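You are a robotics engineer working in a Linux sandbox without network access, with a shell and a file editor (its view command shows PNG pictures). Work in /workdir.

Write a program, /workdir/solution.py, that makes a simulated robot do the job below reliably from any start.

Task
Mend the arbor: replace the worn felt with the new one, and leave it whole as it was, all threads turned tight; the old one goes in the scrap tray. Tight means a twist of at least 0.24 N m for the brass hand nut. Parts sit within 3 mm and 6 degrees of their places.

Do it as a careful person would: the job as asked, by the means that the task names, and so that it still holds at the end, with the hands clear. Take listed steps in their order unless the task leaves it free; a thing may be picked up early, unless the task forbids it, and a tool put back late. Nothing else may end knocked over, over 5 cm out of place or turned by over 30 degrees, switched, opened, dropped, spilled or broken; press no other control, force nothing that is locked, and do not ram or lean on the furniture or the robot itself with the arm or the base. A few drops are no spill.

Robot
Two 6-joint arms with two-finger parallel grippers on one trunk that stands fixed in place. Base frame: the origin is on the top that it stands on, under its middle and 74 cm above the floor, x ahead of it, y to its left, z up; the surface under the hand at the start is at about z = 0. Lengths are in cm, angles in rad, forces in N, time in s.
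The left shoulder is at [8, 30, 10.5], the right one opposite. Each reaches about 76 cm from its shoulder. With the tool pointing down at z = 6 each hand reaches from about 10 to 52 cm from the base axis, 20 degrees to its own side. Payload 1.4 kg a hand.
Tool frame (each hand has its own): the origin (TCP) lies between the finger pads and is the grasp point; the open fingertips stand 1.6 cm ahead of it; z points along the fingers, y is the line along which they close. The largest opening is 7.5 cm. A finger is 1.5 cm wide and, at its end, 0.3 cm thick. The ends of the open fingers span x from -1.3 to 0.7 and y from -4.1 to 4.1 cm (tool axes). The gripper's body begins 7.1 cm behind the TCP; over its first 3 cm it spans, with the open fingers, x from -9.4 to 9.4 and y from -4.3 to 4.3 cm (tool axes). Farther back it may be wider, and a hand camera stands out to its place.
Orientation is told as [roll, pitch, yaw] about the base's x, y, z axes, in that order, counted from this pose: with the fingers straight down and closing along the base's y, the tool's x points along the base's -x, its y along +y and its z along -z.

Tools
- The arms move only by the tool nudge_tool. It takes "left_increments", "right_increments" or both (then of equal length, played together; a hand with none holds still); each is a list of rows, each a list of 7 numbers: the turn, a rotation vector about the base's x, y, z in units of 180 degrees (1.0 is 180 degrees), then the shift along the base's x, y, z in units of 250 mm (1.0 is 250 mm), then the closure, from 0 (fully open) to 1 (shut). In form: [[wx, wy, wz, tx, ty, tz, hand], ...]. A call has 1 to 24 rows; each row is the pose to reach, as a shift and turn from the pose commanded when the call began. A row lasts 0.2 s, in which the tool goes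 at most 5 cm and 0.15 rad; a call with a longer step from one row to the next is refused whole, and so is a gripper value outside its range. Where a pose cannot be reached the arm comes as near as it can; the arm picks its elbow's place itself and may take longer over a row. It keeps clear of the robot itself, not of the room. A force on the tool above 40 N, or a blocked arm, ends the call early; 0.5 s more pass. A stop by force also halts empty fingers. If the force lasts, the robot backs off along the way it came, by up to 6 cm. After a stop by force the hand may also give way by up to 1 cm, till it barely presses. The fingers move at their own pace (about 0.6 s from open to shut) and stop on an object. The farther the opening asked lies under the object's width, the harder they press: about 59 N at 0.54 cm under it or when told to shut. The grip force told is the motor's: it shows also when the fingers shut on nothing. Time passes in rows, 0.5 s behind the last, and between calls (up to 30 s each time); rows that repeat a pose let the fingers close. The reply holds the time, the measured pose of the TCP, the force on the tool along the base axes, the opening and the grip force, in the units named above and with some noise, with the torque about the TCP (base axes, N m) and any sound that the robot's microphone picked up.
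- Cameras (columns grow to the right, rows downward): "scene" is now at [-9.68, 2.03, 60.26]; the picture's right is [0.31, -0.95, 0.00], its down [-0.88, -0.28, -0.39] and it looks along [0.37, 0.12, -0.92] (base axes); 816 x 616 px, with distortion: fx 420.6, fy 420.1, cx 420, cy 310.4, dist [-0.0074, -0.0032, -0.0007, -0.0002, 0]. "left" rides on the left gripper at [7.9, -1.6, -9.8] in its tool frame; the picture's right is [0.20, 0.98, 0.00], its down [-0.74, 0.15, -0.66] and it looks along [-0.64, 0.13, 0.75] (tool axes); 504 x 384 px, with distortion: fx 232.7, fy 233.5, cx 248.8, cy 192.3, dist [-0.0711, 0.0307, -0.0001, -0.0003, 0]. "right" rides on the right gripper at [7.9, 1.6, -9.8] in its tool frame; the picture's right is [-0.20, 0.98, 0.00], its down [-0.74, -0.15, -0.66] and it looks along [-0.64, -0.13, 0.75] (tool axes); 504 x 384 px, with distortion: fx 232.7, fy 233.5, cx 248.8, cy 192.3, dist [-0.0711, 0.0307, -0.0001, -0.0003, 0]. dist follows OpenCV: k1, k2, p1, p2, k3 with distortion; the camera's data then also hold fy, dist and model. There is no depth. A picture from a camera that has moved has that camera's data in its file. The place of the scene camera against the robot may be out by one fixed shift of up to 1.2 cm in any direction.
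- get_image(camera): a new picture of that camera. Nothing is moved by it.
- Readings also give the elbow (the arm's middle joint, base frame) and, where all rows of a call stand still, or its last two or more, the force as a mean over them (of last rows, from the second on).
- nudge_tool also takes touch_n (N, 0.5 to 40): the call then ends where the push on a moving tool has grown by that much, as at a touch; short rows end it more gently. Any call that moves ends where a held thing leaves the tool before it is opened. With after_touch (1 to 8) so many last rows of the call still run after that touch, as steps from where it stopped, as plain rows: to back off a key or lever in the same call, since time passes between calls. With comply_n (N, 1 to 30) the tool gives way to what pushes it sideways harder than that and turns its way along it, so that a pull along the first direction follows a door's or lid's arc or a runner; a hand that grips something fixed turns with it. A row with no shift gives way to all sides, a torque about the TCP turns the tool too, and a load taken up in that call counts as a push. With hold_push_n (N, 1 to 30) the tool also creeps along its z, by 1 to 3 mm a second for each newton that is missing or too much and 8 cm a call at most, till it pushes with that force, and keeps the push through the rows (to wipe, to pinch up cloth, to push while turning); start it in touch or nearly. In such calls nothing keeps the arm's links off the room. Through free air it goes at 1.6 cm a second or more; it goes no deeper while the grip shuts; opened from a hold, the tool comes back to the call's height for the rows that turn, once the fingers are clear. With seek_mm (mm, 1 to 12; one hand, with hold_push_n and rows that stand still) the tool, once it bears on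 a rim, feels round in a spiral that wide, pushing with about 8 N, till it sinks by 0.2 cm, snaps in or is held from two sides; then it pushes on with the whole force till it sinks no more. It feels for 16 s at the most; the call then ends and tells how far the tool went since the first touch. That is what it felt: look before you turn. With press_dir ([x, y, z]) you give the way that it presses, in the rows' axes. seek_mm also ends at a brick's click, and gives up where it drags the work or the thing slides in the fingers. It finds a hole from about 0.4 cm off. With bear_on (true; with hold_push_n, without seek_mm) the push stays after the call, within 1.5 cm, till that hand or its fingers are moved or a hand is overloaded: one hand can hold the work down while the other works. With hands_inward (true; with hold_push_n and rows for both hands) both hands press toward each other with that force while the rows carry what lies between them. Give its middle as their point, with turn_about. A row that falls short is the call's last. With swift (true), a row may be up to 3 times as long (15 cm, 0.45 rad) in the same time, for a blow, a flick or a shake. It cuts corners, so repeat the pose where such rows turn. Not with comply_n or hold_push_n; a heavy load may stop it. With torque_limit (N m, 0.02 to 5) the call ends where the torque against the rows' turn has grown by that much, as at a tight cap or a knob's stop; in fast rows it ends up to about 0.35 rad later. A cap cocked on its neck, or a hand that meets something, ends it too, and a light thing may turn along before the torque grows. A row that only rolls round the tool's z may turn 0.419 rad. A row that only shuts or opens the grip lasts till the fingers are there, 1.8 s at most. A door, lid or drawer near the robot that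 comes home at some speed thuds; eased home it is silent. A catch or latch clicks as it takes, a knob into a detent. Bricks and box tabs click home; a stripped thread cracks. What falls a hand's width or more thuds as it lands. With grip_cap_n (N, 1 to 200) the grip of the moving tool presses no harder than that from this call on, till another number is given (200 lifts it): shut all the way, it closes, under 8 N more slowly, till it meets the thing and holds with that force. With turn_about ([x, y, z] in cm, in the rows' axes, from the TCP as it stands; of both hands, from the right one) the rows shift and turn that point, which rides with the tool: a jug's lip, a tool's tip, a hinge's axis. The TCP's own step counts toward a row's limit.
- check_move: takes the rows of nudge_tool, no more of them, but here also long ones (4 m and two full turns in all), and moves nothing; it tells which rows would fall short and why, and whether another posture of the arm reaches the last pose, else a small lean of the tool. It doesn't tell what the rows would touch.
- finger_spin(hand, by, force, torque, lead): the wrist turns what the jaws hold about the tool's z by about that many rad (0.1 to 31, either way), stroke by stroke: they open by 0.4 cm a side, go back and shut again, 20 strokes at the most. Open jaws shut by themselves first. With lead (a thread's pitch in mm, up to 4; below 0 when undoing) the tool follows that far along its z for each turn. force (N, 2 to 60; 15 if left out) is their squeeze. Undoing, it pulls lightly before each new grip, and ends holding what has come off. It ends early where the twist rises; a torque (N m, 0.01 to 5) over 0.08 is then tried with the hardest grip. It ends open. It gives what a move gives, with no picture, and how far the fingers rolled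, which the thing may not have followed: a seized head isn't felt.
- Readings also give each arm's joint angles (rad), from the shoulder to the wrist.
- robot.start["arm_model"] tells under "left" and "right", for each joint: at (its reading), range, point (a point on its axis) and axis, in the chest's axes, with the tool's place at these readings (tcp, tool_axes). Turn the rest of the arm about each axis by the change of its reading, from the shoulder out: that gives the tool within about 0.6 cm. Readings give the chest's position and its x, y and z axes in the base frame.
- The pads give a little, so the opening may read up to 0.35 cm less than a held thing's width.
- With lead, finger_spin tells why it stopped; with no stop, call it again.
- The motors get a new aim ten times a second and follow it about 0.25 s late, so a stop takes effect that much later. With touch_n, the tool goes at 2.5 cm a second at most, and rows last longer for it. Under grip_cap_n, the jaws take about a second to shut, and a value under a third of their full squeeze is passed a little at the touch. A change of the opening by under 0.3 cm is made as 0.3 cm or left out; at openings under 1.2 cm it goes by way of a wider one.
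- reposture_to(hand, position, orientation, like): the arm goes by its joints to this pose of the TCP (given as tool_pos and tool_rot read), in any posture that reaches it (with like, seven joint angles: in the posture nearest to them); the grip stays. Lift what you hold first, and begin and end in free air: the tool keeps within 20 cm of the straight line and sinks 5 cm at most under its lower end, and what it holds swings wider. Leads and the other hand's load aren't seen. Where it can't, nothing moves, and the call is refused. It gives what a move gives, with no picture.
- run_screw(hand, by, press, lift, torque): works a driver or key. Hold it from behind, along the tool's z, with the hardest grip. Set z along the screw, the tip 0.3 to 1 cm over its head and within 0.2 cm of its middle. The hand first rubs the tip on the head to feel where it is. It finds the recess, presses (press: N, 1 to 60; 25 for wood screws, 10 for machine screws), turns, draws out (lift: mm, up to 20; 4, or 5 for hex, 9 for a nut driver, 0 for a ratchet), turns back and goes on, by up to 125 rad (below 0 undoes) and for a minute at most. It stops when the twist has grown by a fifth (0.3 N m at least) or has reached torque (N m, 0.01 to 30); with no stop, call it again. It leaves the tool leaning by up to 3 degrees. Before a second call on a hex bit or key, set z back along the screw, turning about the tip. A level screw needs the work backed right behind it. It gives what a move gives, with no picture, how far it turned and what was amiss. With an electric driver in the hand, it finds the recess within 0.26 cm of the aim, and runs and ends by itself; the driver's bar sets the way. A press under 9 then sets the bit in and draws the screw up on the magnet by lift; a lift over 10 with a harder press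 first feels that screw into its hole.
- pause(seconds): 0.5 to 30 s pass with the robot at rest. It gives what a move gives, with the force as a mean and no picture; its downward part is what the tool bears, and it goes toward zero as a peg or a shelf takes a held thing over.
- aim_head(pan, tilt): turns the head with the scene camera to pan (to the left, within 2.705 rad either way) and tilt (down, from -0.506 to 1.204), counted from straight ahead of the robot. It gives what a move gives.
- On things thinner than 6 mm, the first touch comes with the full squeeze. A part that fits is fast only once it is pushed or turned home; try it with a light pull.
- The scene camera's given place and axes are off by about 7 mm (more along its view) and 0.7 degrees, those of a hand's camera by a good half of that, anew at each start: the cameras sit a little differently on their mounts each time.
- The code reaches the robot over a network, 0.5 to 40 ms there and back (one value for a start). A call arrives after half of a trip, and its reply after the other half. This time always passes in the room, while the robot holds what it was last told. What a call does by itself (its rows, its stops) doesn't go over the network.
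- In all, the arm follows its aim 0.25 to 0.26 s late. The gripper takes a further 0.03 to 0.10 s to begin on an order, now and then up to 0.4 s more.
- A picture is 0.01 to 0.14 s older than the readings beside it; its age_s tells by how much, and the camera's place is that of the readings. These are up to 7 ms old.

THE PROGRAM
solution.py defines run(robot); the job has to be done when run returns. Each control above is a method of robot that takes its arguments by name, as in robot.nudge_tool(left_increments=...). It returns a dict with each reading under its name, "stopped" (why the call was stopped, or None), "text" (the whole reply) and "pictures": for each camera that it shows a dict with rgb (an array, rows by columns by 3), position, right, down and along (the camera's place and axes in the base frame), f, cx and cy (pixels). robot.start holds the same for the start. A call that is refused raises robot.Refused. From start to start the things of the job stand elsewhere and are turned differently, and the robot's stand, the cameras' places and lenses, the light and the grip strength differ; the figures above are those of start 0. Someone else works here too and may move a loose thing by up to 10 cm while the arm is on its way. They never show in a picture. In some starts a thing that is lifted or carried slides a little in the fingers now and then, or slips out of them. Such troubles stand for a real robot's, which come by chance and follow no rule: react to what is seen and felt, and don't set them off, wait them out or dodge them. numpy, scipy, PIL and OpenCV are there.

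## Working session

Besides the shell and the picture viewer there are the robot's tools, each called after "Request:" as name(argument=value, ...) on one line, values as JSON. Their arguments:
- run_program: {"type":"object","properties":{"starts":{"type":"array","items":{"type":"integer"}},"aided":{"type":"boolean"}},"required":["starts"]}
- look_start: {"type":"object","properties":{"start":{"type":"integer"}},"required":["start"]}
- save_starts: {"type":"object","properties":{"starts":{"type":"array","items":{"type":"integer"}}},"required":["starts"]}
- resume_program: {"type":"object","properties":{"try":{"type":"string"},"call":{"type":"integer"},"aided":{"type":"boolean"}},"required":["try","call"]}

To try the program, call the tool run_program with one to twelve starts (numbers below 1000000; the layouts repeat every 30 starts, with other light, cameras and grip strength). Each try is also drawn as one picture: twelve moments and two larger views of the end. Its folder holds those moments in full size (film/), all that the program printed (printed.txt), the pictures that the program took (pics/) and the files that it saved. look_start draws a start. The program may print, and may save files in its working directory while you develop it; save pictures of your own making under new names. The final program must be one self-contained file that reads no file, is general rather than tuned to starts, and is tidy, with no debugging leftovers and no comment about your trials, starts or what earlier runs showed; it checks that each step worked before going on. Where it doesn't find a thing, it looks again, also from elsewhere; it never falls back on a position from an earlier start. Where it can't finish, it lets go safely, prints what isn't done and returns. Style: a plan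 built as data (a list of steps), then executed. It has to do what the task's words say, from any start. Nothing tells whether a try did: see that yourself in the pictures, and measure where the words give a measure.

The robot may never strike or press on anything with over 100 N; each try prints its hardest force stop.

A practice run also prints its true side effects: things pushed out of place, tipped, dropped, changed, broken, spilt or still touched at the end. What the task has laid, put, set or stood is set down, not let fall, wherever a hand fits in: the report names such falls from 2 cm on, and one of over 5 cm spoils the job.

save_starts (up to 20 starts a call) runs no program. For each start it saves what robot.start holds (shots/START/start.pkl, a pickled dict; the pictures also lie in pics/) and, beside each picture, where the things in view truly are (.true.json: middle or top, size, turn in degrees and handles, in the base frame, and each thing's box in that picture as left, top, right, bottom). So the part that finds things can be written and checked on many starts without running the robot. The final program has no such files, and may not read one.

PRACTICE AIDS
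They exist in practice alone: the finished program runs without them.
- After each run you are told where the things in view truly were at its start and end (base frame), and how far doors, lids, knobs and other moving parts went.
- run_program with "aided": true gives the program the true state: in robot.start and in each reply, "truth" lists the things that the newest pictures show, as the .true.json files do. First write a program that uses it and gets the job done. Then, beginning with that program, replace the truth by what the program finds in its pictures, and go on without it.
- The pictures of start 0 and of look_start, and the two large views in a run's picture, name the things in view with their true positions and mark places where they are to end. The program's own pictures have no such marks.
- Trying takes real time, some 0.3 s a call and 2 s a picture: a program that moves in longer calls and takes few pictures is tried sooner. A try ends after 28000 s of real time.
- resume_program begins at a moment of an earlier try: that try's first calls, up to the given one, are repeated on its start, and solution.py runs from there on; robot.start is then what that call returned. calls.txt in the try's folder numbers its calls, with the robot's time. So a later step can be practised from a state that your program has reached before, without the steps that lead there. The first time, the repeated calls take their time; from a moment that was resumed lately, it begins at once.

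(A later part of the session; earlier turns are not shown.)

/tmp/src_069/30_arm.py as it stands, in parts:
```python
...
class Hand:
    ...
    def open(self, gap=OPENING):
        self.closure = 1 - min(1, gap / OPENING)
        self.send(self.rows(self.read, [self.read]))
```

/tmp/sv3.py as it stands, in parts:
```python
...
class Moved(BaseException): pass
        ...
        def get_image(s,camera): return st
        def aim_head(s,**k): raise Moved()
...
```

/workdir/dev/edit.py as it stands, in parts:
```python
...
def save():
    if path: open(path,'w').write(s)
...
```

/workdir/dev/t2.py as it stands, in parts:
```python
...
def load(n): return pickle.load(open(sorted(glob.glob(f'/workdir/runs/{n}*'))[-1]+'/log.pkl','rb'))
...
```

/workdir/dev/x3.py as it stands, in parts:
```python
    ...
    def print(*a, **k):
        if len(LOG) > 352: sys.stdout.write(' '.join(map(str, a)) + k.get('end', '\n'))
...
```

```bash
cd /workdir; cat src/60_plan.py; cat src/50_job.py
```

```text
# ---------------------------------------------------------------- the plan

PLAN = [
    ('find the things on the bench', Job.survey),
    ('calibrate the hand over the arbor', Job.calibrate),
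    ('unscrew the nut and lay it aside', Job.lay_aside, NUT),
    ('take off the flange and lay it aside', Job.lay_aside, FLANGE),
    ('put the worn felt in the scrap tray', Job.scrap, WORN_FELT),
    ('put the new felt on the spindle', Job.slip_on, NEW_FELT),
    ('put the flange back', Job.slip_on, FLANGE),
    ('screw the nut down', Job.screw_on, NUT),
    ('tighten the nut', Job.tighten, NUT),
    ('take the hand away', Job.withdraw),
]
ATTEMPTS = 25


def carry_out(job, name, action, *parts):
    """Try a step until it has worked; returns whether it has."""
    trouble = None
    for _ in range(ATTEMPTS):
        try:
            if trouble:
                job.recover(trouble, *parts)
            action(job, *parts)
            return True
        except (Trouble, ValueError, job.robot.Refused) as error:
            trouble = error
            print(f'{name}: {error}')
    return False


def run(robot):
    job = Job(robot)
    for done, step in enumerate(PLAN):
        if not carry_out(job, *step):
            job.give_up()
            print('Not done:', '; '.join(name for name, *_ in PLAN[done:]))
            return
    print('The arbor is mended.')


# ---------------------------------------------------------------- the job

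GRIP_X = -0.15  # where along the tool's x a part is taken
SOFT_GRIP, FIRM_GRIP, HARDEST_GRIP = 8, 50, 150  # caps on the squeeze; the last is above what the fingers can do
HOVER = 16.8  # at this height the hand is clear of the arbor
REACH = 46.  # from the shoulder
PICKING_LEANS = np.array([0, -0.35, 0.35, -0.7, 0.7])
LEAN_LIMIT = 0.7
TOPPLE = 0.9  # a part that is let go with less tilt than this falls flat
STROKE = 3.2  # the nut's turn between two grips
THREAD_START = 13.05  # the height of the nut's underside where the thread takes
SEAT_TOLERANCE = 0.33
ENTRY_OFFSETS = (0, 0), (0.17, 0), (-0.17, 0), (0, 0.17), (0, -0.17)
RUNNING_TORQUE = 0.25
BEARING, PULLING = 0.9, -1.2  # how far under its place the soft arm is sent to load the nut
# The torque (N m as read, with the wrist's friction; below 0 undoing), the load, and how far the fingers may roll.
TWISTS = (0.65, BEARING, 0.7), (-0.42, PULLING, 0.35), (0.6, 0., 0.7)


def grasp_of(part, depth=None, tilt=0.):
    """A part's top face in the tool frame, with the fingertips so far down its side."""
    square = Pose(np.array([GRIP_X, 0, FINGER_REACH - (depth or part.grip_depth)]), TOOL_DOWN)
    return square.moved(0, tilt * SIDEWAYS, middle_of(part, square))


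def is_hooked(pose):
    """Whether a loose part hangs on the spindle's end."""
    return pose.p[2] > NEW_FELT.seat


def entry_way():
    """Shifts that lead down onto the spindle's end, round it in a spiral and back to its middle."""
    rows = np.arange(24)
    radius, depth = np.interp(rows, [3, 11, 18, 23], [0, 0.5, 0.5, 0]), np.interp(rows, [-1, 3, 23], [0, 0.6, 0.95])
    return np.c_[radius * np.cos(0.9 * rows), radius * np.sin(0.9 * rows), -depth]


def nearness(stations, other):
    return 2 * np.exp(-(Router.apart(stations, other) / 2.5) ** 2)


class Job:
    """What is known of the bench, and the things that the hand can do there."""

    def __init__(self, robot):
        self.robot, self.hand = robot, Hand(robot)
        self.shoulder = self.hand.chain.points[0] * [1, 1, 0]
        self.arbor = self.tray = self.leaflet = None
        self.scene_shift = np.zeros(3)
        self.stack = {part: part.seat + part.height for part in (WORN_FELT, FLANGE, NUT)}  # the heights of their tops
        self.loose = {}  # the poses of the parts that lie about
        self.held = self.grasp = None  # the part in the fingers, and its pose in the tool frame
        self.cluttered = []  # places at which the mat was not bare
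        self.doubted = []  # places of what looked like a part but was out of reach
        self.tried = []  # stations from which a part was to be taken

    # ------------------------------------------------------------ looking

    def overview(self):
        """A view from the head. The foot of its mast, which is the base frame's origin, shows how the camera's place is off."""
        view = View(take_picture(self.robot, 'scene'))
        guesses = [view.slid(mast_outline, upright(height * UP), 22)[0] for height in (0, -1.2, 1.2, -2.4, 2.4)]
        foot = best_of(view.fit(mast_outline, upright([0, 0, 0]), spread(1.5, 0.002, height=1.2), guess) for guess in guesses)
        if foot.support > 0.55:
            self.scene_shift = -foot.pose.p
        view.pose = view.pose.moved(self.scene_shift)
        view.mat = view.commonest_tint(grid((0, 28), (-20, 28), 0.7))
        return view

    def cover_known(self, view):
        """Leave out what the leaflet, the arbor and the held part hide."""
        view.cover(view.in_field(self.leaflet(leaflet_face())))
        if not any(is_hooked(pose) for pose in self.loose.values()):
            view.cover(self.arbor(np.vstack([circle(0, 0, z, COLLAR_RADIUS, 12)[:, :3] for z in (2, NEW_FELT.seat)])))
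            for part, top in self.stack.items():
                cover_part(view, part, self.arbor @ upright(top * UP))
        return self.cover_held(view)

    def cover_held(self, view):
        if self.held:
            cover_part(view, self.held, self.hand.tool @ self.grasp)
        return view

    def overviews(self):
        """Views from the head, turned one way after another."""
        yield self.overview()
        pan, tilt = self.robot.start['head pan, tilt']
        for turn, lift in ((-0.35, 0), (0.35, 0), (0, 0.2), (0, 0)):
            self.robot.aim_head(pan=pan + turn, tilt=tilt - lift)
            yield self.overview()

    def survey(self):
        """Find the arbor, the tray and the leaflet that stands behind them."""
        for view in self.overviews():
            found = [find(view, looks, BENCH) for looks in (arbor_looks(self.stack), TRAY_LOOKS, LEAFLET_LOOKS)]
            if all(found):
                self.arbor, self.tray, self.leaflet = found
                self.spot(NEW_FELT, self.cover_known(view), BENCH)
                return
        raise Trouble('the arbor, the tray or the leaflet is not in sight')

    def free_places(self):
        """Places on the mat, and how far each is from the nearest thing, the bench's edge or the end of the arm's reach."""
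        places = grid(*BENCH, 1.)
        room = [distance(solid, places) for solid in self.solids()] + [apart(places, place) for place in self.cluttered]
        room = np.min([*room, places[:, 0] - BENCH[0][0], REACH - apart(places, self.shoulder)], 0)
        return places[room > 3], room[room > 3]

    def spot(self, part, view, area, hooked=False, attitudes=(FLAT, ON_EDGE, LEANING)):
        """Note how a loose part lies, if it shows in this area: on the mat, or hooked on the spindle's end."""
        others = [middle_of(other, pose) for other, pose in self.loose.items() if other is not part]
        taken = [*others, *self.doubted, *self.leaflet(under_leaflet())]
        floor = hooked * (SPINDLE_TOP + 0.4 - part.radius) * UP
        lowered, known = view.from_pose(view.pose.moved(-floor)), part in self.loose and self.loose[part].moved(-floor)
        found = find_part(lowered, part, known, area, taken, self.solids(part), [LEANING] if hooked else attitudes)
        if found:
            self.loose[part] = found.moved(floor)
        return bool(found)

    def spot_tray(self, view, area):
        found = find(view, TRAY_LOOKS, area)
        if found:
            self.tray = found
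        return bool(found)

    def views(self):
        """Views of the bench from one place after another."""
        yield self.hand.look()
        yield self.overview()
        for place in (self.hand.tool.p, self.arbor.p, (self.arbor.p + self.shoulder) / 2 + [6, 3, 0], self.tray.p):
            for roll in (0, 1.5, -1.5):
                if any(self.try_travel([*place[:2], height, roll]) for height in (HOVER, 13, 10)):
                    yield self.hand.look()
            yield self.overview()
        yield from self.overviews()

    def locate(self, part):
        """Look for a part, unless it is known where it is."""
        if part is self.held or part in self.stack or part in self.loose:
            return
        if apart(self.hand.tool.p, self.arbor.p) < 7 and self.on_spindle(part):
            return
        if not (any(self.spot(part, self.cover_known(view), BENCH) for view in self.views()) or self.on_spindle(part)):
            self.doubted.clear()
            raise Trouble(f'the {part.name} is nowhere to be seen')

    def on_spindle(self, part):
        """Look whether a part has come to rest on the spindle, level or cocked."""
        self.travel([*self.arbor.p[:2], HOVER + 0.3, 0])
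        level = self.gauge(part, np.arange(part.seat, SPINDLE_TOP + 0.3, 0.3) + part.height)
        return bool(level) or self.spot(part, self.hand.look(), around(self.arbor.p, 2), hooked=True)

    def confirm(self, part, view):
        """Make sure that a loose part lies where it should; if not, it counts as lost."""
        known = self.loose[part]
        if not self.spot(part, view, around(middle_of(part, known), 2.5), is_hooked(known)):
            del self.loose[part]
            raise Trouble(f'the {part.name} is not where it should be')
        axis = self.loose[part].R[:, 2]
        if abs(axis[2]) < 0.5 and axis @ known.R[:, 2] < 0:  # on edge its two faces are hard to tell apart
            self.loose[part] = turned_over(part, self.loose[part])

    def check_bench(self, view, place, without=None):
        """Make sure that no loose part has been moved to near this place."""
        for part, known in list(self.loose.items()):
            if part not in (WORN_FELT, without) and self.spot(part, view, around(place, 9), attitudes=[FLAT]):
                if apart(self.loose[part].p, known.p) > 2:
                    raise Trouble(f'the {part.name} has been moved')
                self.loose[part] = known

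    def calibrate(self):
        """Learn where the camera sits on the hand, and how the arm's readings are off, from above the arbor."""
        self.hand.open()
        toward = unit(self.shoulder - self.arbor.p)
        stations = [[*(self.arbor.p + back * toward)[:2], HOVER, roll] for back, roll in ((4, 0), (2, 0.7), (2, -0.7), (0, 0))]
        if not any(self.try_travel(station, room=0.) and self.first_sighting() for station in stations):
            raise Trouble('the hand does not see its fingers and the arbor')
        for roll in (1.4, -1.4):
            self.travel([*self.arbor.p[:2], HOVER, roll])
            self.sight_arbor(self.hand.look(), SPINDLE_TOP + 1)

    def first_sighting(self):
        """Find the fingers and the arbor in the hand's picture, with no earlier sighting to go by; returns whether both show."""
        hand = self.hand
        fingers = fit_camera_mount(hand.picture(), hand.told_mount, hand.gap)
        if fingers.support < 0.6:
            return False
        hand.mount = fingers.pose
        view = hand.look()
        hand.mat = view.mat = view.commonest_tint(self.free_places()[0])
        plate = arbor_looks(self.stack)._replace(yaws=[heading(self.arbor.R[:, 0])])
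        fit = best_of(fit_arbor_afresh(view, self.stack, guess) for guess, _ in likely_places(view, plate, around(self.arbor.p, 5)))
        if fit.support < 0.6:
            return False
        hand.sightings.clear()
        hand.learn(self.arbor @ fit.pose.inverse @ hand.tool)
        return True

    def sight_arbor(self, view, below=NEW_FELT.seat + 0.1):
        """The arbor's pose as the hand sees it from where it is, by its edges below this height."""
        hand, outline = self.hand, arbor_outline(self.stack, high=below)
        start = self.cover_held(view).slid(outline, self.arbor, 5)[0]
        fit = view.fit(outline, self.arbor, spread(0.15, 0.006), start, hand.tool.p)
        if fit.support < 0.5:
            raise Unseen('the arbor does not look as it should')
        true_tool = self.arbor @ fit.pose.inverse @ hand.tool
        if not self.held:
            hand.learn(true_tool)
        return hand.tool @ true_tool.inverse @ self.arbor

    def gauge(self, part, tops):
        """See how high the topmost part sits on the spindle, near one of these heights. Returns the arbor's pose, or None."""
        view = self.hand.look()
        arbor = self.sight_arbor(view) if self.stack else self.sight_arbor(view, COLLAR_TOP)
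        view, rim = view.from_pose(self.hand.tool @ self.hand.mount), circle(0, 0, -RIM_BEVEL, part.radius, 64)
        play = spread(0.05, 0.01, height=0.3)
        fit = best_of(view.fit(lambda eye: rim, arbor @ upright(top * UP), play, reaches=(5, 4, 3, 2, 2)) for top in tops)
        if fit.support < 0.48:
            return None
        self.stack[part] = arbor.inverse(fit.pose.p)[2]
        return arbor

    def regauge(self, part):
        """The same for a part that should be there; if it is not, it counts as lost."""
        arbor = self.gauge(part, self.stack[part] + np.array([0, -0.3, 0.3]))
        if not arbor:
            del self.stack[part]
            raise Trouble(f'the {part.name} does not show in its place on the spindle')
        return arbor

    def fit_grasp(self, view):
        """See how the held part lies in the fingers; returns whether that is plain."""
        hand, part = self.hand, self.held
        if hand.gap < 1.6 * part.radius:
            raise Slip(f'the {part.name} is no longer in the fingers')
        local = View(view.picture, hand.mount)
        cover_hand(local, upright([0, 0, 0]), hand.gap)
        outline = part_outline(part, min(1, (hand.gap + 0.15) / (2 * part.radius)) if part.soft else 1)

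        def fit_near(guess, radius, tilt):
            return local.fit(outline, guess, [0.4, 0.02, 0.3, 0.003, tilt, 0.003], local.slid(outline, guess, radius)[0])
        fit = fit_near(self.grasp, 6, 0.08)
        if fit.support < 0.65:
            guesses = [self.grasp.moved([0, 0, sag], [0, tilt, 0]) for sag in (0, 0.5) for tilt in (-0.3, -0.15, 0, 0.15, 0.3)]
            fit = best_of([fit, *(fit_near(guess, 20, 0.08) for guess in guesses)])
        if fit.support < 0.45:
            return False
        if np.linalg.norm(self.grasp.way_to(fit.pose)[1]) < 0.05:
            fit = fit_near(Pose(fit.pose.p, self.grasp.R), 2, 0.003)
        self.grasp = fit.pose
        return True

    def check_grasp(self):
        """A new view, in which the held part has to show plainly."""
        view = self.hand.look()
        if not self.fit_grasp(view):
            raise Askew(f'the {self.held.name} lies askew in the fingers')
        return view

    # ------------------------------------------------------------ getting about

    @property
    def roll(self):
        return self.router().station(self.hand.tool)[3]
< truncated lines 309-405 >
...the fingers, upright, from wherever it is."""
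        self.locate(part)
        if part in self.loose:
            self.pick_up(part)
        elif part in self.stack:
            self.unscrew() if part is NUT else self.take_off(part)
        if abs(self.slant) > 0.17:
            raise Askew(f'the {part.name} lies slanted in the fingers')

    def lift_off(self):
        del self.stack[self.held]
        self.rise_to(HOVER, 0.8)
        self.check_grasp()

    def take_off(self, part):
        hand, grasp = self.hand, grasp_of(part)
        hand.open()
        self.travel([*self.arbor.p[:2], HOVER, 0])
        self.steer(lambda: self.on_axis(self.sight_arbor(hand.look()), self.stack[part] - part.height, part, grasp, 0), 0.1)
        self.grip(part)
        self.lift_off()

    def come_to_pick(self, part):
        """Go to above a loose part, turned so that the fingers can close across it; returns the station and the depth."""
        router, lying = self.router(without=part), self.loose[part]
        choices = product(np.linspace(-ROLL_LIMIT, ROLL_LIMIT, 39), PICKING_LEANS, (part.grip_depth, 0.8))
        rolls, leans, depths = np.array(list(choices)).T
        stations = np.c_[np.tile(middle_of(part, lying), (len(rolls), 1)), rolls, leans]
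        axes = router.axes(stations)
        stations[:, :3] -= np.einsum('nij,nj->ni', axes, [middle_of(part, grasp_of(part, depth)) for depth in depths])
        skew, slant = np.abs(axes[:, :, 1] @ lying.R[:, 2]), np.abs(tilt_in(axes, lying.R[:, 2]))
        facing = np.abs(axes @ unit(self.hand.mount.p) @ lying.R[:, 2])
        merit = depths - 5 * np.abs(leans) - 8 * np.maximum(0, slant - LEAN_LIMIT - TOPPLE) - 8 * skew + 5 * np.minimum(facing, 0.5)
        merit -= sum(nearness(stations, other) for other in self.tried)
        square = np.flatnonzero(skew < 0.3)
        best = square[self.come_above(stations[square], router, merit[square])]
        self.tried.append(stations[best])
        return stations[best], depths[best]

    def pick_up(self, part):
        hand = self.hand
        hand.open(2 * part.radius + 1.7)
        station, depth = self.come_to_pick(part)
        axes, height, seeming = self.router().axes(station[None])[0], hand.tool.p[2], self.loose[part].R[:, 2]

        def aim(above):
            view = self.cover_known(hand.look())
            self.check_bench(view, station, part)
            self.confirm(part, view)
            if seeming @ self.loose[part].R[:, 2] < 0.92:
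                raise Trouble(f'the {part.name} lies otherwise than it seemed')
            return self.tool_for(middle_of(part, self.loose[part]) + above * UP, middle_of(part, grasp_of(part, depth)), axes)
        clear = rims_of(part, self.loose[part])[:, 2].max() + FINGER_REACH + 0.5 - station[2]
        hand.go(self.steer(lambda: aim(clear), 0.15).moved(-clear * UP), pace=0.6)
        hand.go(aim(0), pace=0.6)
        self.grip(part, depth, self.loose[part].R[:, 2])
        del self.loose[part]
        self.rise_to(height)
        self.check_grasp()

    def come_over(self, places, floor, merit=0.):
        """Carry the held part, as upright as can be, to above the best of these places; returns that place.

        Better are those at which a hand that points straight down has room to take it again.
        """
        router, lean = self.router(OPENING), np.clip(-self.slant, -LEAN_LIMIT, LEAN_LIMIT)
        height = floor - (router.shape @ pointing_down(0., lean).T)[:, 2].min()
        rolls = np.linspace(-1.6, 1.6, 9)
        stations = np.array([[*place[:2], height, roll, lean] for place in places for roll in rolls])
        room = router.clearance(stations * [1, 1, 1, 1, 0]).reshape(len(places), -1).max(1)
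        best = self.come_above(stations, router, np.repeat(merit + 4 * np.minimum(room, 1.), len(rolls)))
        return np.array([*stations[best, :2], floor])

    def set_down(self, place):
        """Lower the held part until it rests at this place, let go, and see that it lies there."""
        hand, part, height = self.hand, self.held, self.hand.tool.p[2]
        axes = pointing_down(heading(-hand.tool.R[:, 0]), np.clip(-self.slant, -LEAN_LIMIT, LEAN_LIMIT))
        goal = self.tool_for(place, middle_of(part, self.grasp), axes)
        goal = goal.moved((place[2] - goal(self.router().shape)[:, 2].min()) * UP)
        hand.go(goal.moved(UP), pace=1.5)
        hand.go(goal.moved(-0.15 * UP), pace=0.3)
        self.loose[part] = goal @ self.grasp
        self.let_go()
        self.rise_to(height, 1.5)
        self.confirm(part, self.cover_known(hand.look()))

    def bare_place(self):
        """Carry the held part to above a bare and roomy place on the mat; returns that place.

        Better are those not in line with the arbor and another part, so that no part is carried over another,
        and for a slanted part, which may have to be taken again from any side, those far from the mast.
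        """
        patch = np.vstack([circle(0, 0, 0, radius, 8 * radius)[:, :3] for radius in (1, 2, 3)])
        for _ in range(4):
            places, room = self.free_places()
            merit, bearings = np.minimum(room, 7) - 0.3 * apart(places, self.arbor.p), heading(places - self.arbor.p)
            merit += 0.3 * min(1, abs(self.slant)) * np.minimum(apart(places, [0, 0, 0]), 23)
            for pose in self.loose.values():
                merit += 8 * np.minimum(np.abs(wrap(bearings - heading(pose.p - self.arbor.p))), 0.45)
            best = np.argsort(-merit)[:450:3]
            place = self.come_over(places[best], 0., merit[best])
            view = self.hand.look()
            self.fit_grasp(view)
            if Patches(self.cover_known(view), MAT).lack(place + patch) < 0.14:
                return place
            self.check_bench(view, place)
            self.cluttered.append(place)
        raise Trouble('there is no bare place on the mat')

    def lay_aside(self, part):
        self.fetch(part)
        self.set_down(self.bare_place())

    def in_tray(self, part):
        return part in self.loose and np.all(np.abs(self.tray.inverse(self.loose[part].p)[:2]) < TRAY[:2] - part.radius / 2)

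    def scrap(self, part):
        """Set a part down in the tray. One that has fallen in is left there if the hand does not get it."""
        self.locate(part)
        if self.in_tray(part) and sum(apart(station[:3], self.tray.p) < TRAY[0] for station in self.tried) > 3:
            return
        try:
            self.fetch(part)
        except OutOfReach:
            if self.in_tray(part):
                return
            raise
        place = self.come_over([self.tray.p], TRAY_FLOOR)
        if not self.spot_tray(self.cover_known(self.check_grasp()), around(place, 2.5)):
            any(self.spot_tray(self.cover_known(view), BENCH) for view in self.views())
            raise Trouble('the tray is not where it was')
        self.set_down(self.tray(TRAY_FLOOR * UP))

    # ------------------------------------------------------------ the spindle

    def aim_over_spindle(self, underside, roll):
        arbor = self.sight_arbor(self.check_grasp())
        return self.on_axis(arbor, underside, self.held, self.grasp, roll)

    def enter_spindle(self, roll):
        """Bring the held part's hole onto the spindle's end, circling with a light push as it comes down."""
        hand = self.hand
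        self.travel([*self.arbor.p[:2], HOVER + 0.3, roll])
        for offset in ENTRY_OFFSETS:
            self.steer(lambda: self.aim_over_spindle(SPINDLE_TOP + 0.35, roll) @ upright([*offset, 0]), 0.08, 5)
            start = hand.tool
            hand.go(*(start.moved(way) for way in entry_way()))
            if hand.tool.way_to(self.aim_over_spindle(SPINDLE_TOP - 0.18, roll))[0][2] > 0:
                return
            hand.rise(1., pace=0.4)
        raise Askew(f'the {self.held.name} does not go onto the spindle')

    def is_seated(self, part):
        return part in self.stack and abs(self.stack[part] - part.height - part.seat) < SEAT_TOLERANCE

    def slip_on(self, part):
        """Slide a part down the spindle, and see that it sits on its seat."""
        self.fetch(part)
        self.enter_spindle(0)
        self.hand.go(self.on_axis(self.arbor, part.seat - 0.1, part, self.grasp, 0), pace=0.4)
        self.let_go()
        self.stack[part] = part.seat + part.height
        self.rise_to(self.stack[part] + 3.5, 1.5)
        self.regauge(part)
        if not self.is_seated(part):
            raise Trouble(f'the {part.name} is not on its seat')
        self.stack[part] = part.seat + part.height
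        self.rise_to(HOVER, 1.5)

    # ------------------------------------------------------------ the thread

    def turn_nut(self, angle, sink=0., step=0.14, **options):
        """Turn the held nut about its axis, following the thread. Returns why it stopped early."""
        start = self.hand.tool
        hub = start(self.grasp.p)
        poses = [start.moved((share * angle * THREAD_PITCH / (2 * np.pi) - sink) * UP, share * angle * UP, hub)
                 for share in np.linspace(0, 1, 1 + int(np.ceil(abs(angle) / step)))[1:]]
        stopped = self.hand.follow(poses, **options)
        turned = wrap(start.way_to(self.hand.tool)[1][2] - angle / 2) + angle / 2
        self.stack[NUT] = max(NUT.seat + NUT.height, self.stack[NUT] + turned * THREAD_PITCH / (2 * np.pi))
        return stopped

    def regrip_nut(self, roll, force=FIRM_GRIP):
        """Open, roll the hand to here, see how high the nut is, and take it again."""
        hand, grasp = self.hand, grasp_of(NUT)
        if self.held:
            self.let_go()
        if apart(hand.tool.p, self.arbor.p) < 0.6 and hand.tool.p[2] < self.stack[NUT] + FINGER_REACH:
            rolls = np.linspace(self.roll, roll, 2 + int(abs(roll - self.roll) / 0.143))[1:]
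            hand.go(*(self.on_axis(self.arbor, self.stack[NUT] - NUT.height, NUT, grasp, between) for between in rolls))
        else:
            hand.open()
            self.travel([*self.arbor.p[:2], HOVER + 0.3, roll])
        for _ in range(3):
            arbor = self.regauge(NUT)
            goal = self.on_axis(arbor, self.stack[NUT] - NUT.height, NUT, grasp, roll)
            miss = np.linalg.norm(goal.p - hand.tool.p)
            if miss > 0.12:
                hand.go(goal, pace=1.)
            if miss < 0.5:
                break
        self.grip(NUT, force=force)

    def nut_comes_off(self):
        """Pull lightly; the hand goes back if the nut stays."""
        hand, start = self.hand, self.hand.tool
        hand.rise(-PULLING, pace=0.3)
        if hand.tool.p[2] - start.p[2] > 0.5:
            return True
        hand.rise(PULLING, pace=0.4)
        return False

    def unscrew(self):
        for _ in range(24):
            self.regrip_nut(-STROKE / 2)
            self.turn_nut(STROKE)
            if self.stack[NUT] - NUT.height > THREAD_START - 0.15 and self.nut_comes_off():
                return self.lift_off()
        raise Trouble('the nut does not come off')

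    def screw_on(self, part):
        """Start the nut on the thread, unless it is on, and run it down until it stops on its seat."""
        self.locate(part)
        if part not in self.stack:
            self.fetch(part)
            self.enter_spindle(STROKE / 2)
            self.stack[part] = THREAD_START + part.height
            self.turn_nut(-STROKE)
            if self.nut_comes_off():
                self.lift_off()
                raise Trouble('the thread has not taken')
        for _ in range(24):
            self.regrip_nut(STROKE / 2)
            if not self.is_seated(part):
                self.turn_nut(-STROKE, 0.1, torque_limit=RUNNING_TORQUE)
            elif self.turn_nut(-STROKE, BEARING, 0.05, torque_limit=RUNNING_TORQUE):
                return
        raise Trouble('the nut does not run down to its seat')

    def ease_nut(self):
        """Undo the nut by a turn and run it down anew."""
        for _ in range(2):
            self.regrip_nut(-STROKE / 2)
            self.turn_nut(STROKE, BEARING)
        self.screw_on(NUT)

    def twist_nut(self, torque, load, play):
        """Take the nut anew and turn it by small steps until it bears this torque; returns whether it did so within the play."""
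        hand = self.hand
        self.regrip_nut(self.roll if -0.9 < self.roll < 1.3 else 0.5, HARDEST_GRIP)
        start = self.roll
        if load:
            hand.rise(-load, pace=0.3)
        for _ in range(45):
            self.turn_nut(-0.02 * np.sign(torque))
            if hand.moment[2] / torque > 1 or abs(self.roll - start) > play:
                break
        stood = hand.moment[2] / torque > 1
        self.let_go()
        return stood

    def tighten(self, part):
        """Draw the nut up while bearing down on it, prove under a pull that it does not come undone, and draw it up once more."""
        if not self.is_seated(part):
            self.screw_on(part)
        if not all([self.twist_nut(*twist) for twist in TWISTS]):
            raise Jammed('the nut does not stay tight')

    # ------------------------------------------------------------ ending and mending

    def withdraw(self):
        """Take the hand to the roomiest place in front of its shoulder."""
        self.hand.open()
        self.rise_to(HOVER + 0.5)
        places, router = self.shoulder + grid((14, 22), (-10, 0), 2, HOVER), self.router()
        stations = np.pad(places, ((0, 0), (0, 2)))
        self.travel(max(stations[router.reachable(stations)], key=lambda station: router.clearance(station[None]))[:4])

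    def recover(self, trouble, wanted=None):
        """Come back to a state from which a step can be tried again."""
        hand, part = self.hand, self.held
        if part and (part in self.stack or hand.gap < 1.6 * part.radius or isinstance(trouble, Slip)):
            self.let_go()
        if not self.held:
            hand.open()
        if self.arbor:
            self.rise_to(HOVER + 0.3 if apart(hand.tool.p, self.arbor.p) < 3 else TRAVEL_HEIGHTS[0])
        if isinstance(trouble, Askew) and self.held:
            self.set_down(self.bare_place())
        if isinstance(trouble, OutOfReach) and wanted in self.loose:  # it may be something else that looks like it
            self.doubted.append(self.loose.pop(wanted).p)
        if isinstance(trouble, Unseen):
            self.calibrate()
        if isinstance(trouble, Jammed):
            self.ease_nut()

    def give_up(self):
        """Lay down what the hand holds, at worst on whatever is under it, and take the hand away from it."""
        for _ in range(3):
            with suppress(Trouble, ValueError, self.robot.Refused):
                return self.recover(Askew())
        with suppress(Trouble, self.robot.Refused):
            if self.held:
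                self.hand.follow([self.hand.tool.moved((FINGER_REACH - self.hand.tool.p[2]) * UP)], pace=0.5, touch_n=15)
                self.let_go()
            self.rise_to(HOVER)
```

```bash
cd /workdir; ls runs/070_start3011/pics | head -80; python3 - <<'E'
import json,glob
for f in sorted(glob.glob('runs/070_start3011/pics/*.json'))[:26]:
    d=json.load(open(f)); print(f.split('/')[-1], {k:(d[k]) for k in d if k in('position','along','age_s','t')})
E
```

```text
000_left.json
000_left.png
000_right.json
000_right.png
000_scene.json
000_scene.png
001_scene.json
001_scene.png
005_left.json
005_left.png
006_left.json
006_left.png
008_left.json
008_left.png
012_left.json
012_left.png
015_left.json
015_left.png
018_left.json
018_left.png
026_left.json
026_left.png
034_left.json
034_left.png
042_left.json
042_left.png
050_left.json
050_left.png
058_left.json
058_left.png
066_left.json
066_left.png
074_left.json
074_left.png
081_left.json
081_left.png
088_left.json
088_left.png
097_left.json
097_left.png
1002_left.json
1002_left.png
1003_left.json
1003_left.png
1004_left.json
1004_left.png
1005_scene.json
1005_scene.png
1007_left.json
1007_left.png
1009_left.json
1009_left.png
1012_left.json
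1012_left.png
1013_scene.json
1013_scene.png
1015_left.json
1015_left.png
1017_left.json
1017_left.png
1020_left.json
1020_left.png
1021_scene.json
1021_scene.png
1023_left.json
1023_left.png
1025_left.json
1025_left.png
1028_left.json
1028_left.png
1029_scene.json
1029_scene.png
1031_left.json
1031_left.png
1033_left.json
1033_left.png
1035_left.json
1035_left.png
1036_scene.json
1036_scene.png
000_left.json {'position': [22.94, 28.04, 21.98], 'along': [0.633, 0.1287, -0.7634], 'age_s': 0.051}
000_right.json {'position': [32.11, -28.24, 22.49], 'along': [0.6244, -0.1266, -0.7708], 'age_s': 0.057}
000_scene.json {'position': [-10.25, 2.64, 60.04], 'along': [0.3291, 0.1516, -0.932], 'age_s': 0.047}
001_scene.json {'position': [-10.25, 2.64, 60.04], 'along': [0.3291, 0.1516, -0.932], 'age_s': 0.043}
005_left.json {'position': [11.66, 16.72, 26.67], 'along': [0.4324, -0.4926, -0.7552], 'age_s': 0.049}
006_left.json {'position': [11.68, 16.72, 26.65], 'along': [0.4329, -0.4936, -0.7543], 'age_s': 0.035}
008_left.json {'position': [11.67, 2.1, 26.37], 'along': [0.6023, 0.339, -0.7228], 'age_s': 0.045}
012_left.json {'position': [23.39, 13.23, 27.08], 'along': [-0.362, -0.5457, -0.7557], 'age_s': 0.038}
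015_left.json {'position': [24.35, 11.49, 27.55], 'along': [-0.4573, -0.446, -0.7694], 'age_s': 0.025}
018_left.json {'position': [24.25, 11.8, 24.78], 'along': [-0.4551, -0.4552, -0.7653], 'age_s': 0.044}
026_left.json {'position': [24.55, 11.93, 24.89], 'along': [-0.4518, -0.4577, -0.7658], 'age_s': 0.051}
034_left.json {'position': [24.41, 11.71, 25.0], 'along': [-0.4514, -0.4557, -0.7672], 'age_s': 0.033}
042_left.json {'position': [24.4, 11.92, 25.11], 'along': [-0.4451, -0.4599, -0.7684], 'age_s': 0.038}
050_left.json {'position': [24.38, 11.72, 25.17], 'along': [-0.4494, -0.4527, -0.7701], 'age_s': 0.046}
058_left.json {'position': [24.2, 11.78, 25.22], 'along': [-0.444, -0.4537, -0.7727], 'age_s': 0.044}
066_left.json {'position': [24.28, 11.69, 25.38], 'along': [-0.4448, -0.4542, -0.7718], 'age_s': 0.051}
074_left.json {'position': [24.45, 11.53, 25.42], 'along': [-0.4494, -0.4567, -0.7677], 'age_s': 0.026}
081_left.json {'position': [24.29, 11.75, 25.55], 'along': [-0.4446, -0.4557, -0.7712], 'age_s': 0.042}
088_left.json {'position': [24.46, 11.65, 25.62], 'along': [-0.4483, -0.4577, -0.7678], 'age_s': 0.045}
097_left.json {'position': [24.4, 11.71, 25.63], 'along': [-0.4497, -0.4538, -0.7694], 'age_s': 0.028}
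1002_left.json {'position': [13.0, 12.62, 26.76], 'along': [0.4825, -0.5106, -0.7117], 'age_s': 0.05}
1003_left.json {'position': [13.0, 12.62, 26.75], 'along': [0.4826, -0.5109, -0.7114], 'age_s': 0.029}
1004_left.json {'position': [12.99, 12.62, 26.75], 'along': [0.4827, -0.511, -0.7112], 'age_s': 0.032}
1005_scene.json {'position': [-10.24, 2.65, 60.05], 'along': [0.3299, 0.152, -0.9317], 'age_s': 0.044}
1007_left.json {'position': [12.97, 12.45, 26.43], 'along': [0.4912, -0.5072, -0.7082], 'age_s': 0.036}
1009_left.json {'position': [12.33, 1.73, 26.34], 'along': [0.5617, 0.3942, -0.7274], 'age_s': 0.028}
```

```bash
cd /workdir; cat > solution.py <<'E'
def run(robot):
    def show(tag, r):
        for t in r.get('truth', []) or []:
            if 'nut' in str(t.get('name', t)):
                print(tag, t)
    robot.pause(seconds=2)
    for pan, tilt in ((0, 1.2), (-0.8, 1.2), (-1.6, 1.2), (-2.4, 1.2), (0.8, 1.2), (1.6, 1.2), (2.4, 1.2), (-0.7, 0.8)):
        robot.aim_head(pan=pan, tilt=tilt)
        show(('scene', pan, tilt), robot.get_image(camera='scene'))
    show('right', robot.get_image(camera='right'))
    show('left', robot.get_image(camera='left'))
E
```

```text
(no output)
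```

Request:
resume_program(try="070_start3011", call=127, aided=true)

```text
start 3011: the program ran to its end; ended at 287 s after 19 calls; force stops 0; side effects: none; picture: runs/071_start3011/film.png
truly, at the start (base frame, cm): new felt middle [18.7, 18.3, 1.3], turned 60.0 degrees; steel flange middle [19.0, 7.0, 11.5], turned -90.0 degrees; brass hand nut middle [19.0, 7.0, 12.9], turned -90.0 degrees; worn felt middle [19.0, 7.0, 9.7], turned -90.0 degrees; tray top [15.0, -10.0, 0.4], turned -90.0 degrees; leaflet middle [45.0, 14.6, 13.3], turned -82.0 degrees; gauge holder middle [23.0, 50.0, 2.4], turned -90.0 degrees; black clamp knob middle [9.0, 45.0, 1.1], turned 90.0 degrees; blue gauge arm middle [10.4, 53.0, 1.2], turned -86.0 degrees; scrap tray middle [15.0, -10.0, 1.5], turned -90.0 degrees; leaflet middle [41.9, 68.0, 13.3], turned -90.0 degrees; granite gauge stand middle [18.0, 68.0, 9.1], turned -90.0 degrees
truly, at the end (base frame, cm): new felt middle [18.7, 18.3, 1.3], turned 60.0 degrees; steel flange middle [19.0, 7.0, 11.5], turned -90.0 degrees; brass hand nut middle [11.2, -35.8, 1.7], turned 38.0 degrees; worn felt middle [19.0, 7.0, 9.7], turned -90.0 degrees; tray top [15.0, -10.0, 0.4], turned -90.0 degrees; scrap tray middle [15.0, -10.0, 1.5], turned -90.0 degrees; leaflet middle [45.0, 14.6, 13.3], turned -82.0 degrees
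left {'name': 'brass hand nut', 'centre': [11.2, -35.8, 1.7], 'size': [3.6, 3.6, 1.9], 'yaw': 38.0, 'tilt': 90, 'foot_top_z': [-0.5, 3.9]}
```

```bash
cd /workdir; cp /tmp/solution_final_070.py solution.py; md5sum solution.py runs/070_start3011/solution.py runs/070_start3000/solution.py; python3 -c "import ast;ast.parse(open('solution.py').read());print('parses')"; grep -nE "open\(['\"]|pickle|np\.load|imread|truth" solution.py; for d in runs/070_start30*; do echo "$d: $(tail -1 $d/printed.txt | cut -c1-60)"; done; for s in 3003 3005; do echo == $s; cat runs/070_start$s/printed.txt; done; ls runs/071_start3011/pics
python3 - <<'E'
from PIL import Image
import glob
fs=sorted(glob.glob('/workdir/runs/070_start30*/film.png'))
W=Image.new('RGB',(4*480,3*362))
for i,f in enumerate(fs):
    im=Image.open(f).convert('RGB'); w,h=im.size
    W.paste(im.crop((55,600,585,1000)).resize((480,362)),((i%4)*480,(i//4)*362))
W.save('/workdir/v/ends070.png')
E
```

```text
f1642e833fbb31d47e4838fee9a959ae  solution.py
f1642e833fbb31d47e4838fee9a959ae  runs/070_start3011/solution.py
f1642e833fbb31d47e4838fee9a959ae  runs/070_start3000/solution.py
parses
runs/070_start3000: The arbor is mended.
runs/070_start3001: The arbor is mended.
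runs/070_start3002: The arbor is mended.
runs/070_start3003: The arbor is mended.
runs/070_start3004: The arbor is mended.
runs/070_start3005: The arbor is mended.
runs/070_start3006: The arbor is mended.
runs/070_start3007: The arbor is mended.
runs/070_start3008: The arbor is mended.
runs/070_start3009: The arbor is mended.
runs/070_start3010: The arbor is mended.
runs/070_start3011: Not done: unscrew the nut and lay it aside; take off the fla
== 3003
put the new felt on the spindle: the new felt lies slanted in the fingers
tighten the nut: the nut does not stay tight
tighten the nut: the nut does not stay tight
tighten the nut: the nut does not stay tight
The arbor is mended.
== 3005
put the flange back: the part slipped out of the fingers
screw the nut down: the part slipped out of the fingers
screw the nut down: the brass hand nut lies slanted in the fingers
screw the nut down: the brass hand nut lies slanted in the fingers
tighten the nut: the nut does not stay tight
The arbor is mended.
157_scene.json
157_scene.png
160_scene.json
160_scene.png
162_scene.json
162_scene.png
164_scene.json
164_scene.png
166_scene.json
166_scene.png
168_scene.json
168_scene.png
170_scene.json
170_scene.png
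172_scene.json
172_scene.png
174_scene.json
174_scene.png
175_right.json
175_right.png
176_left.json
176_left.png
```

View /workdir/v/ends070.png

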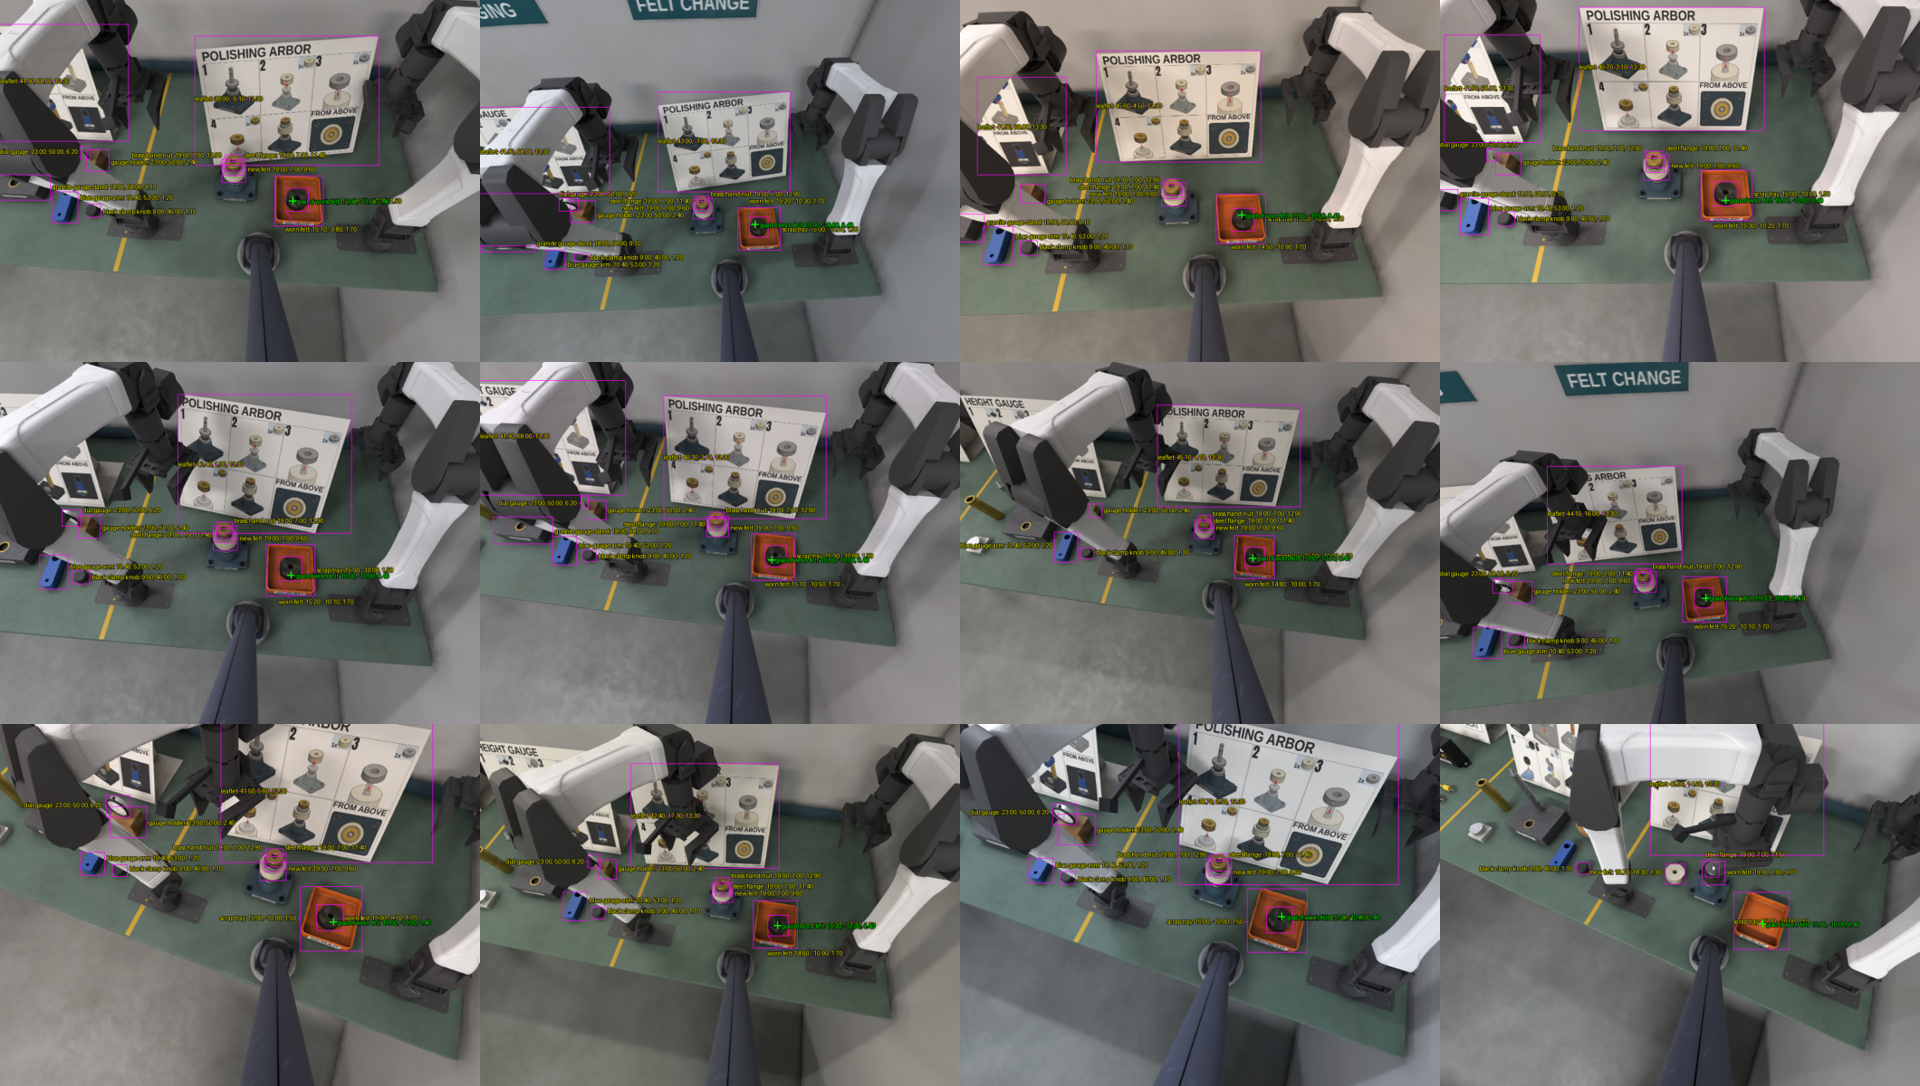

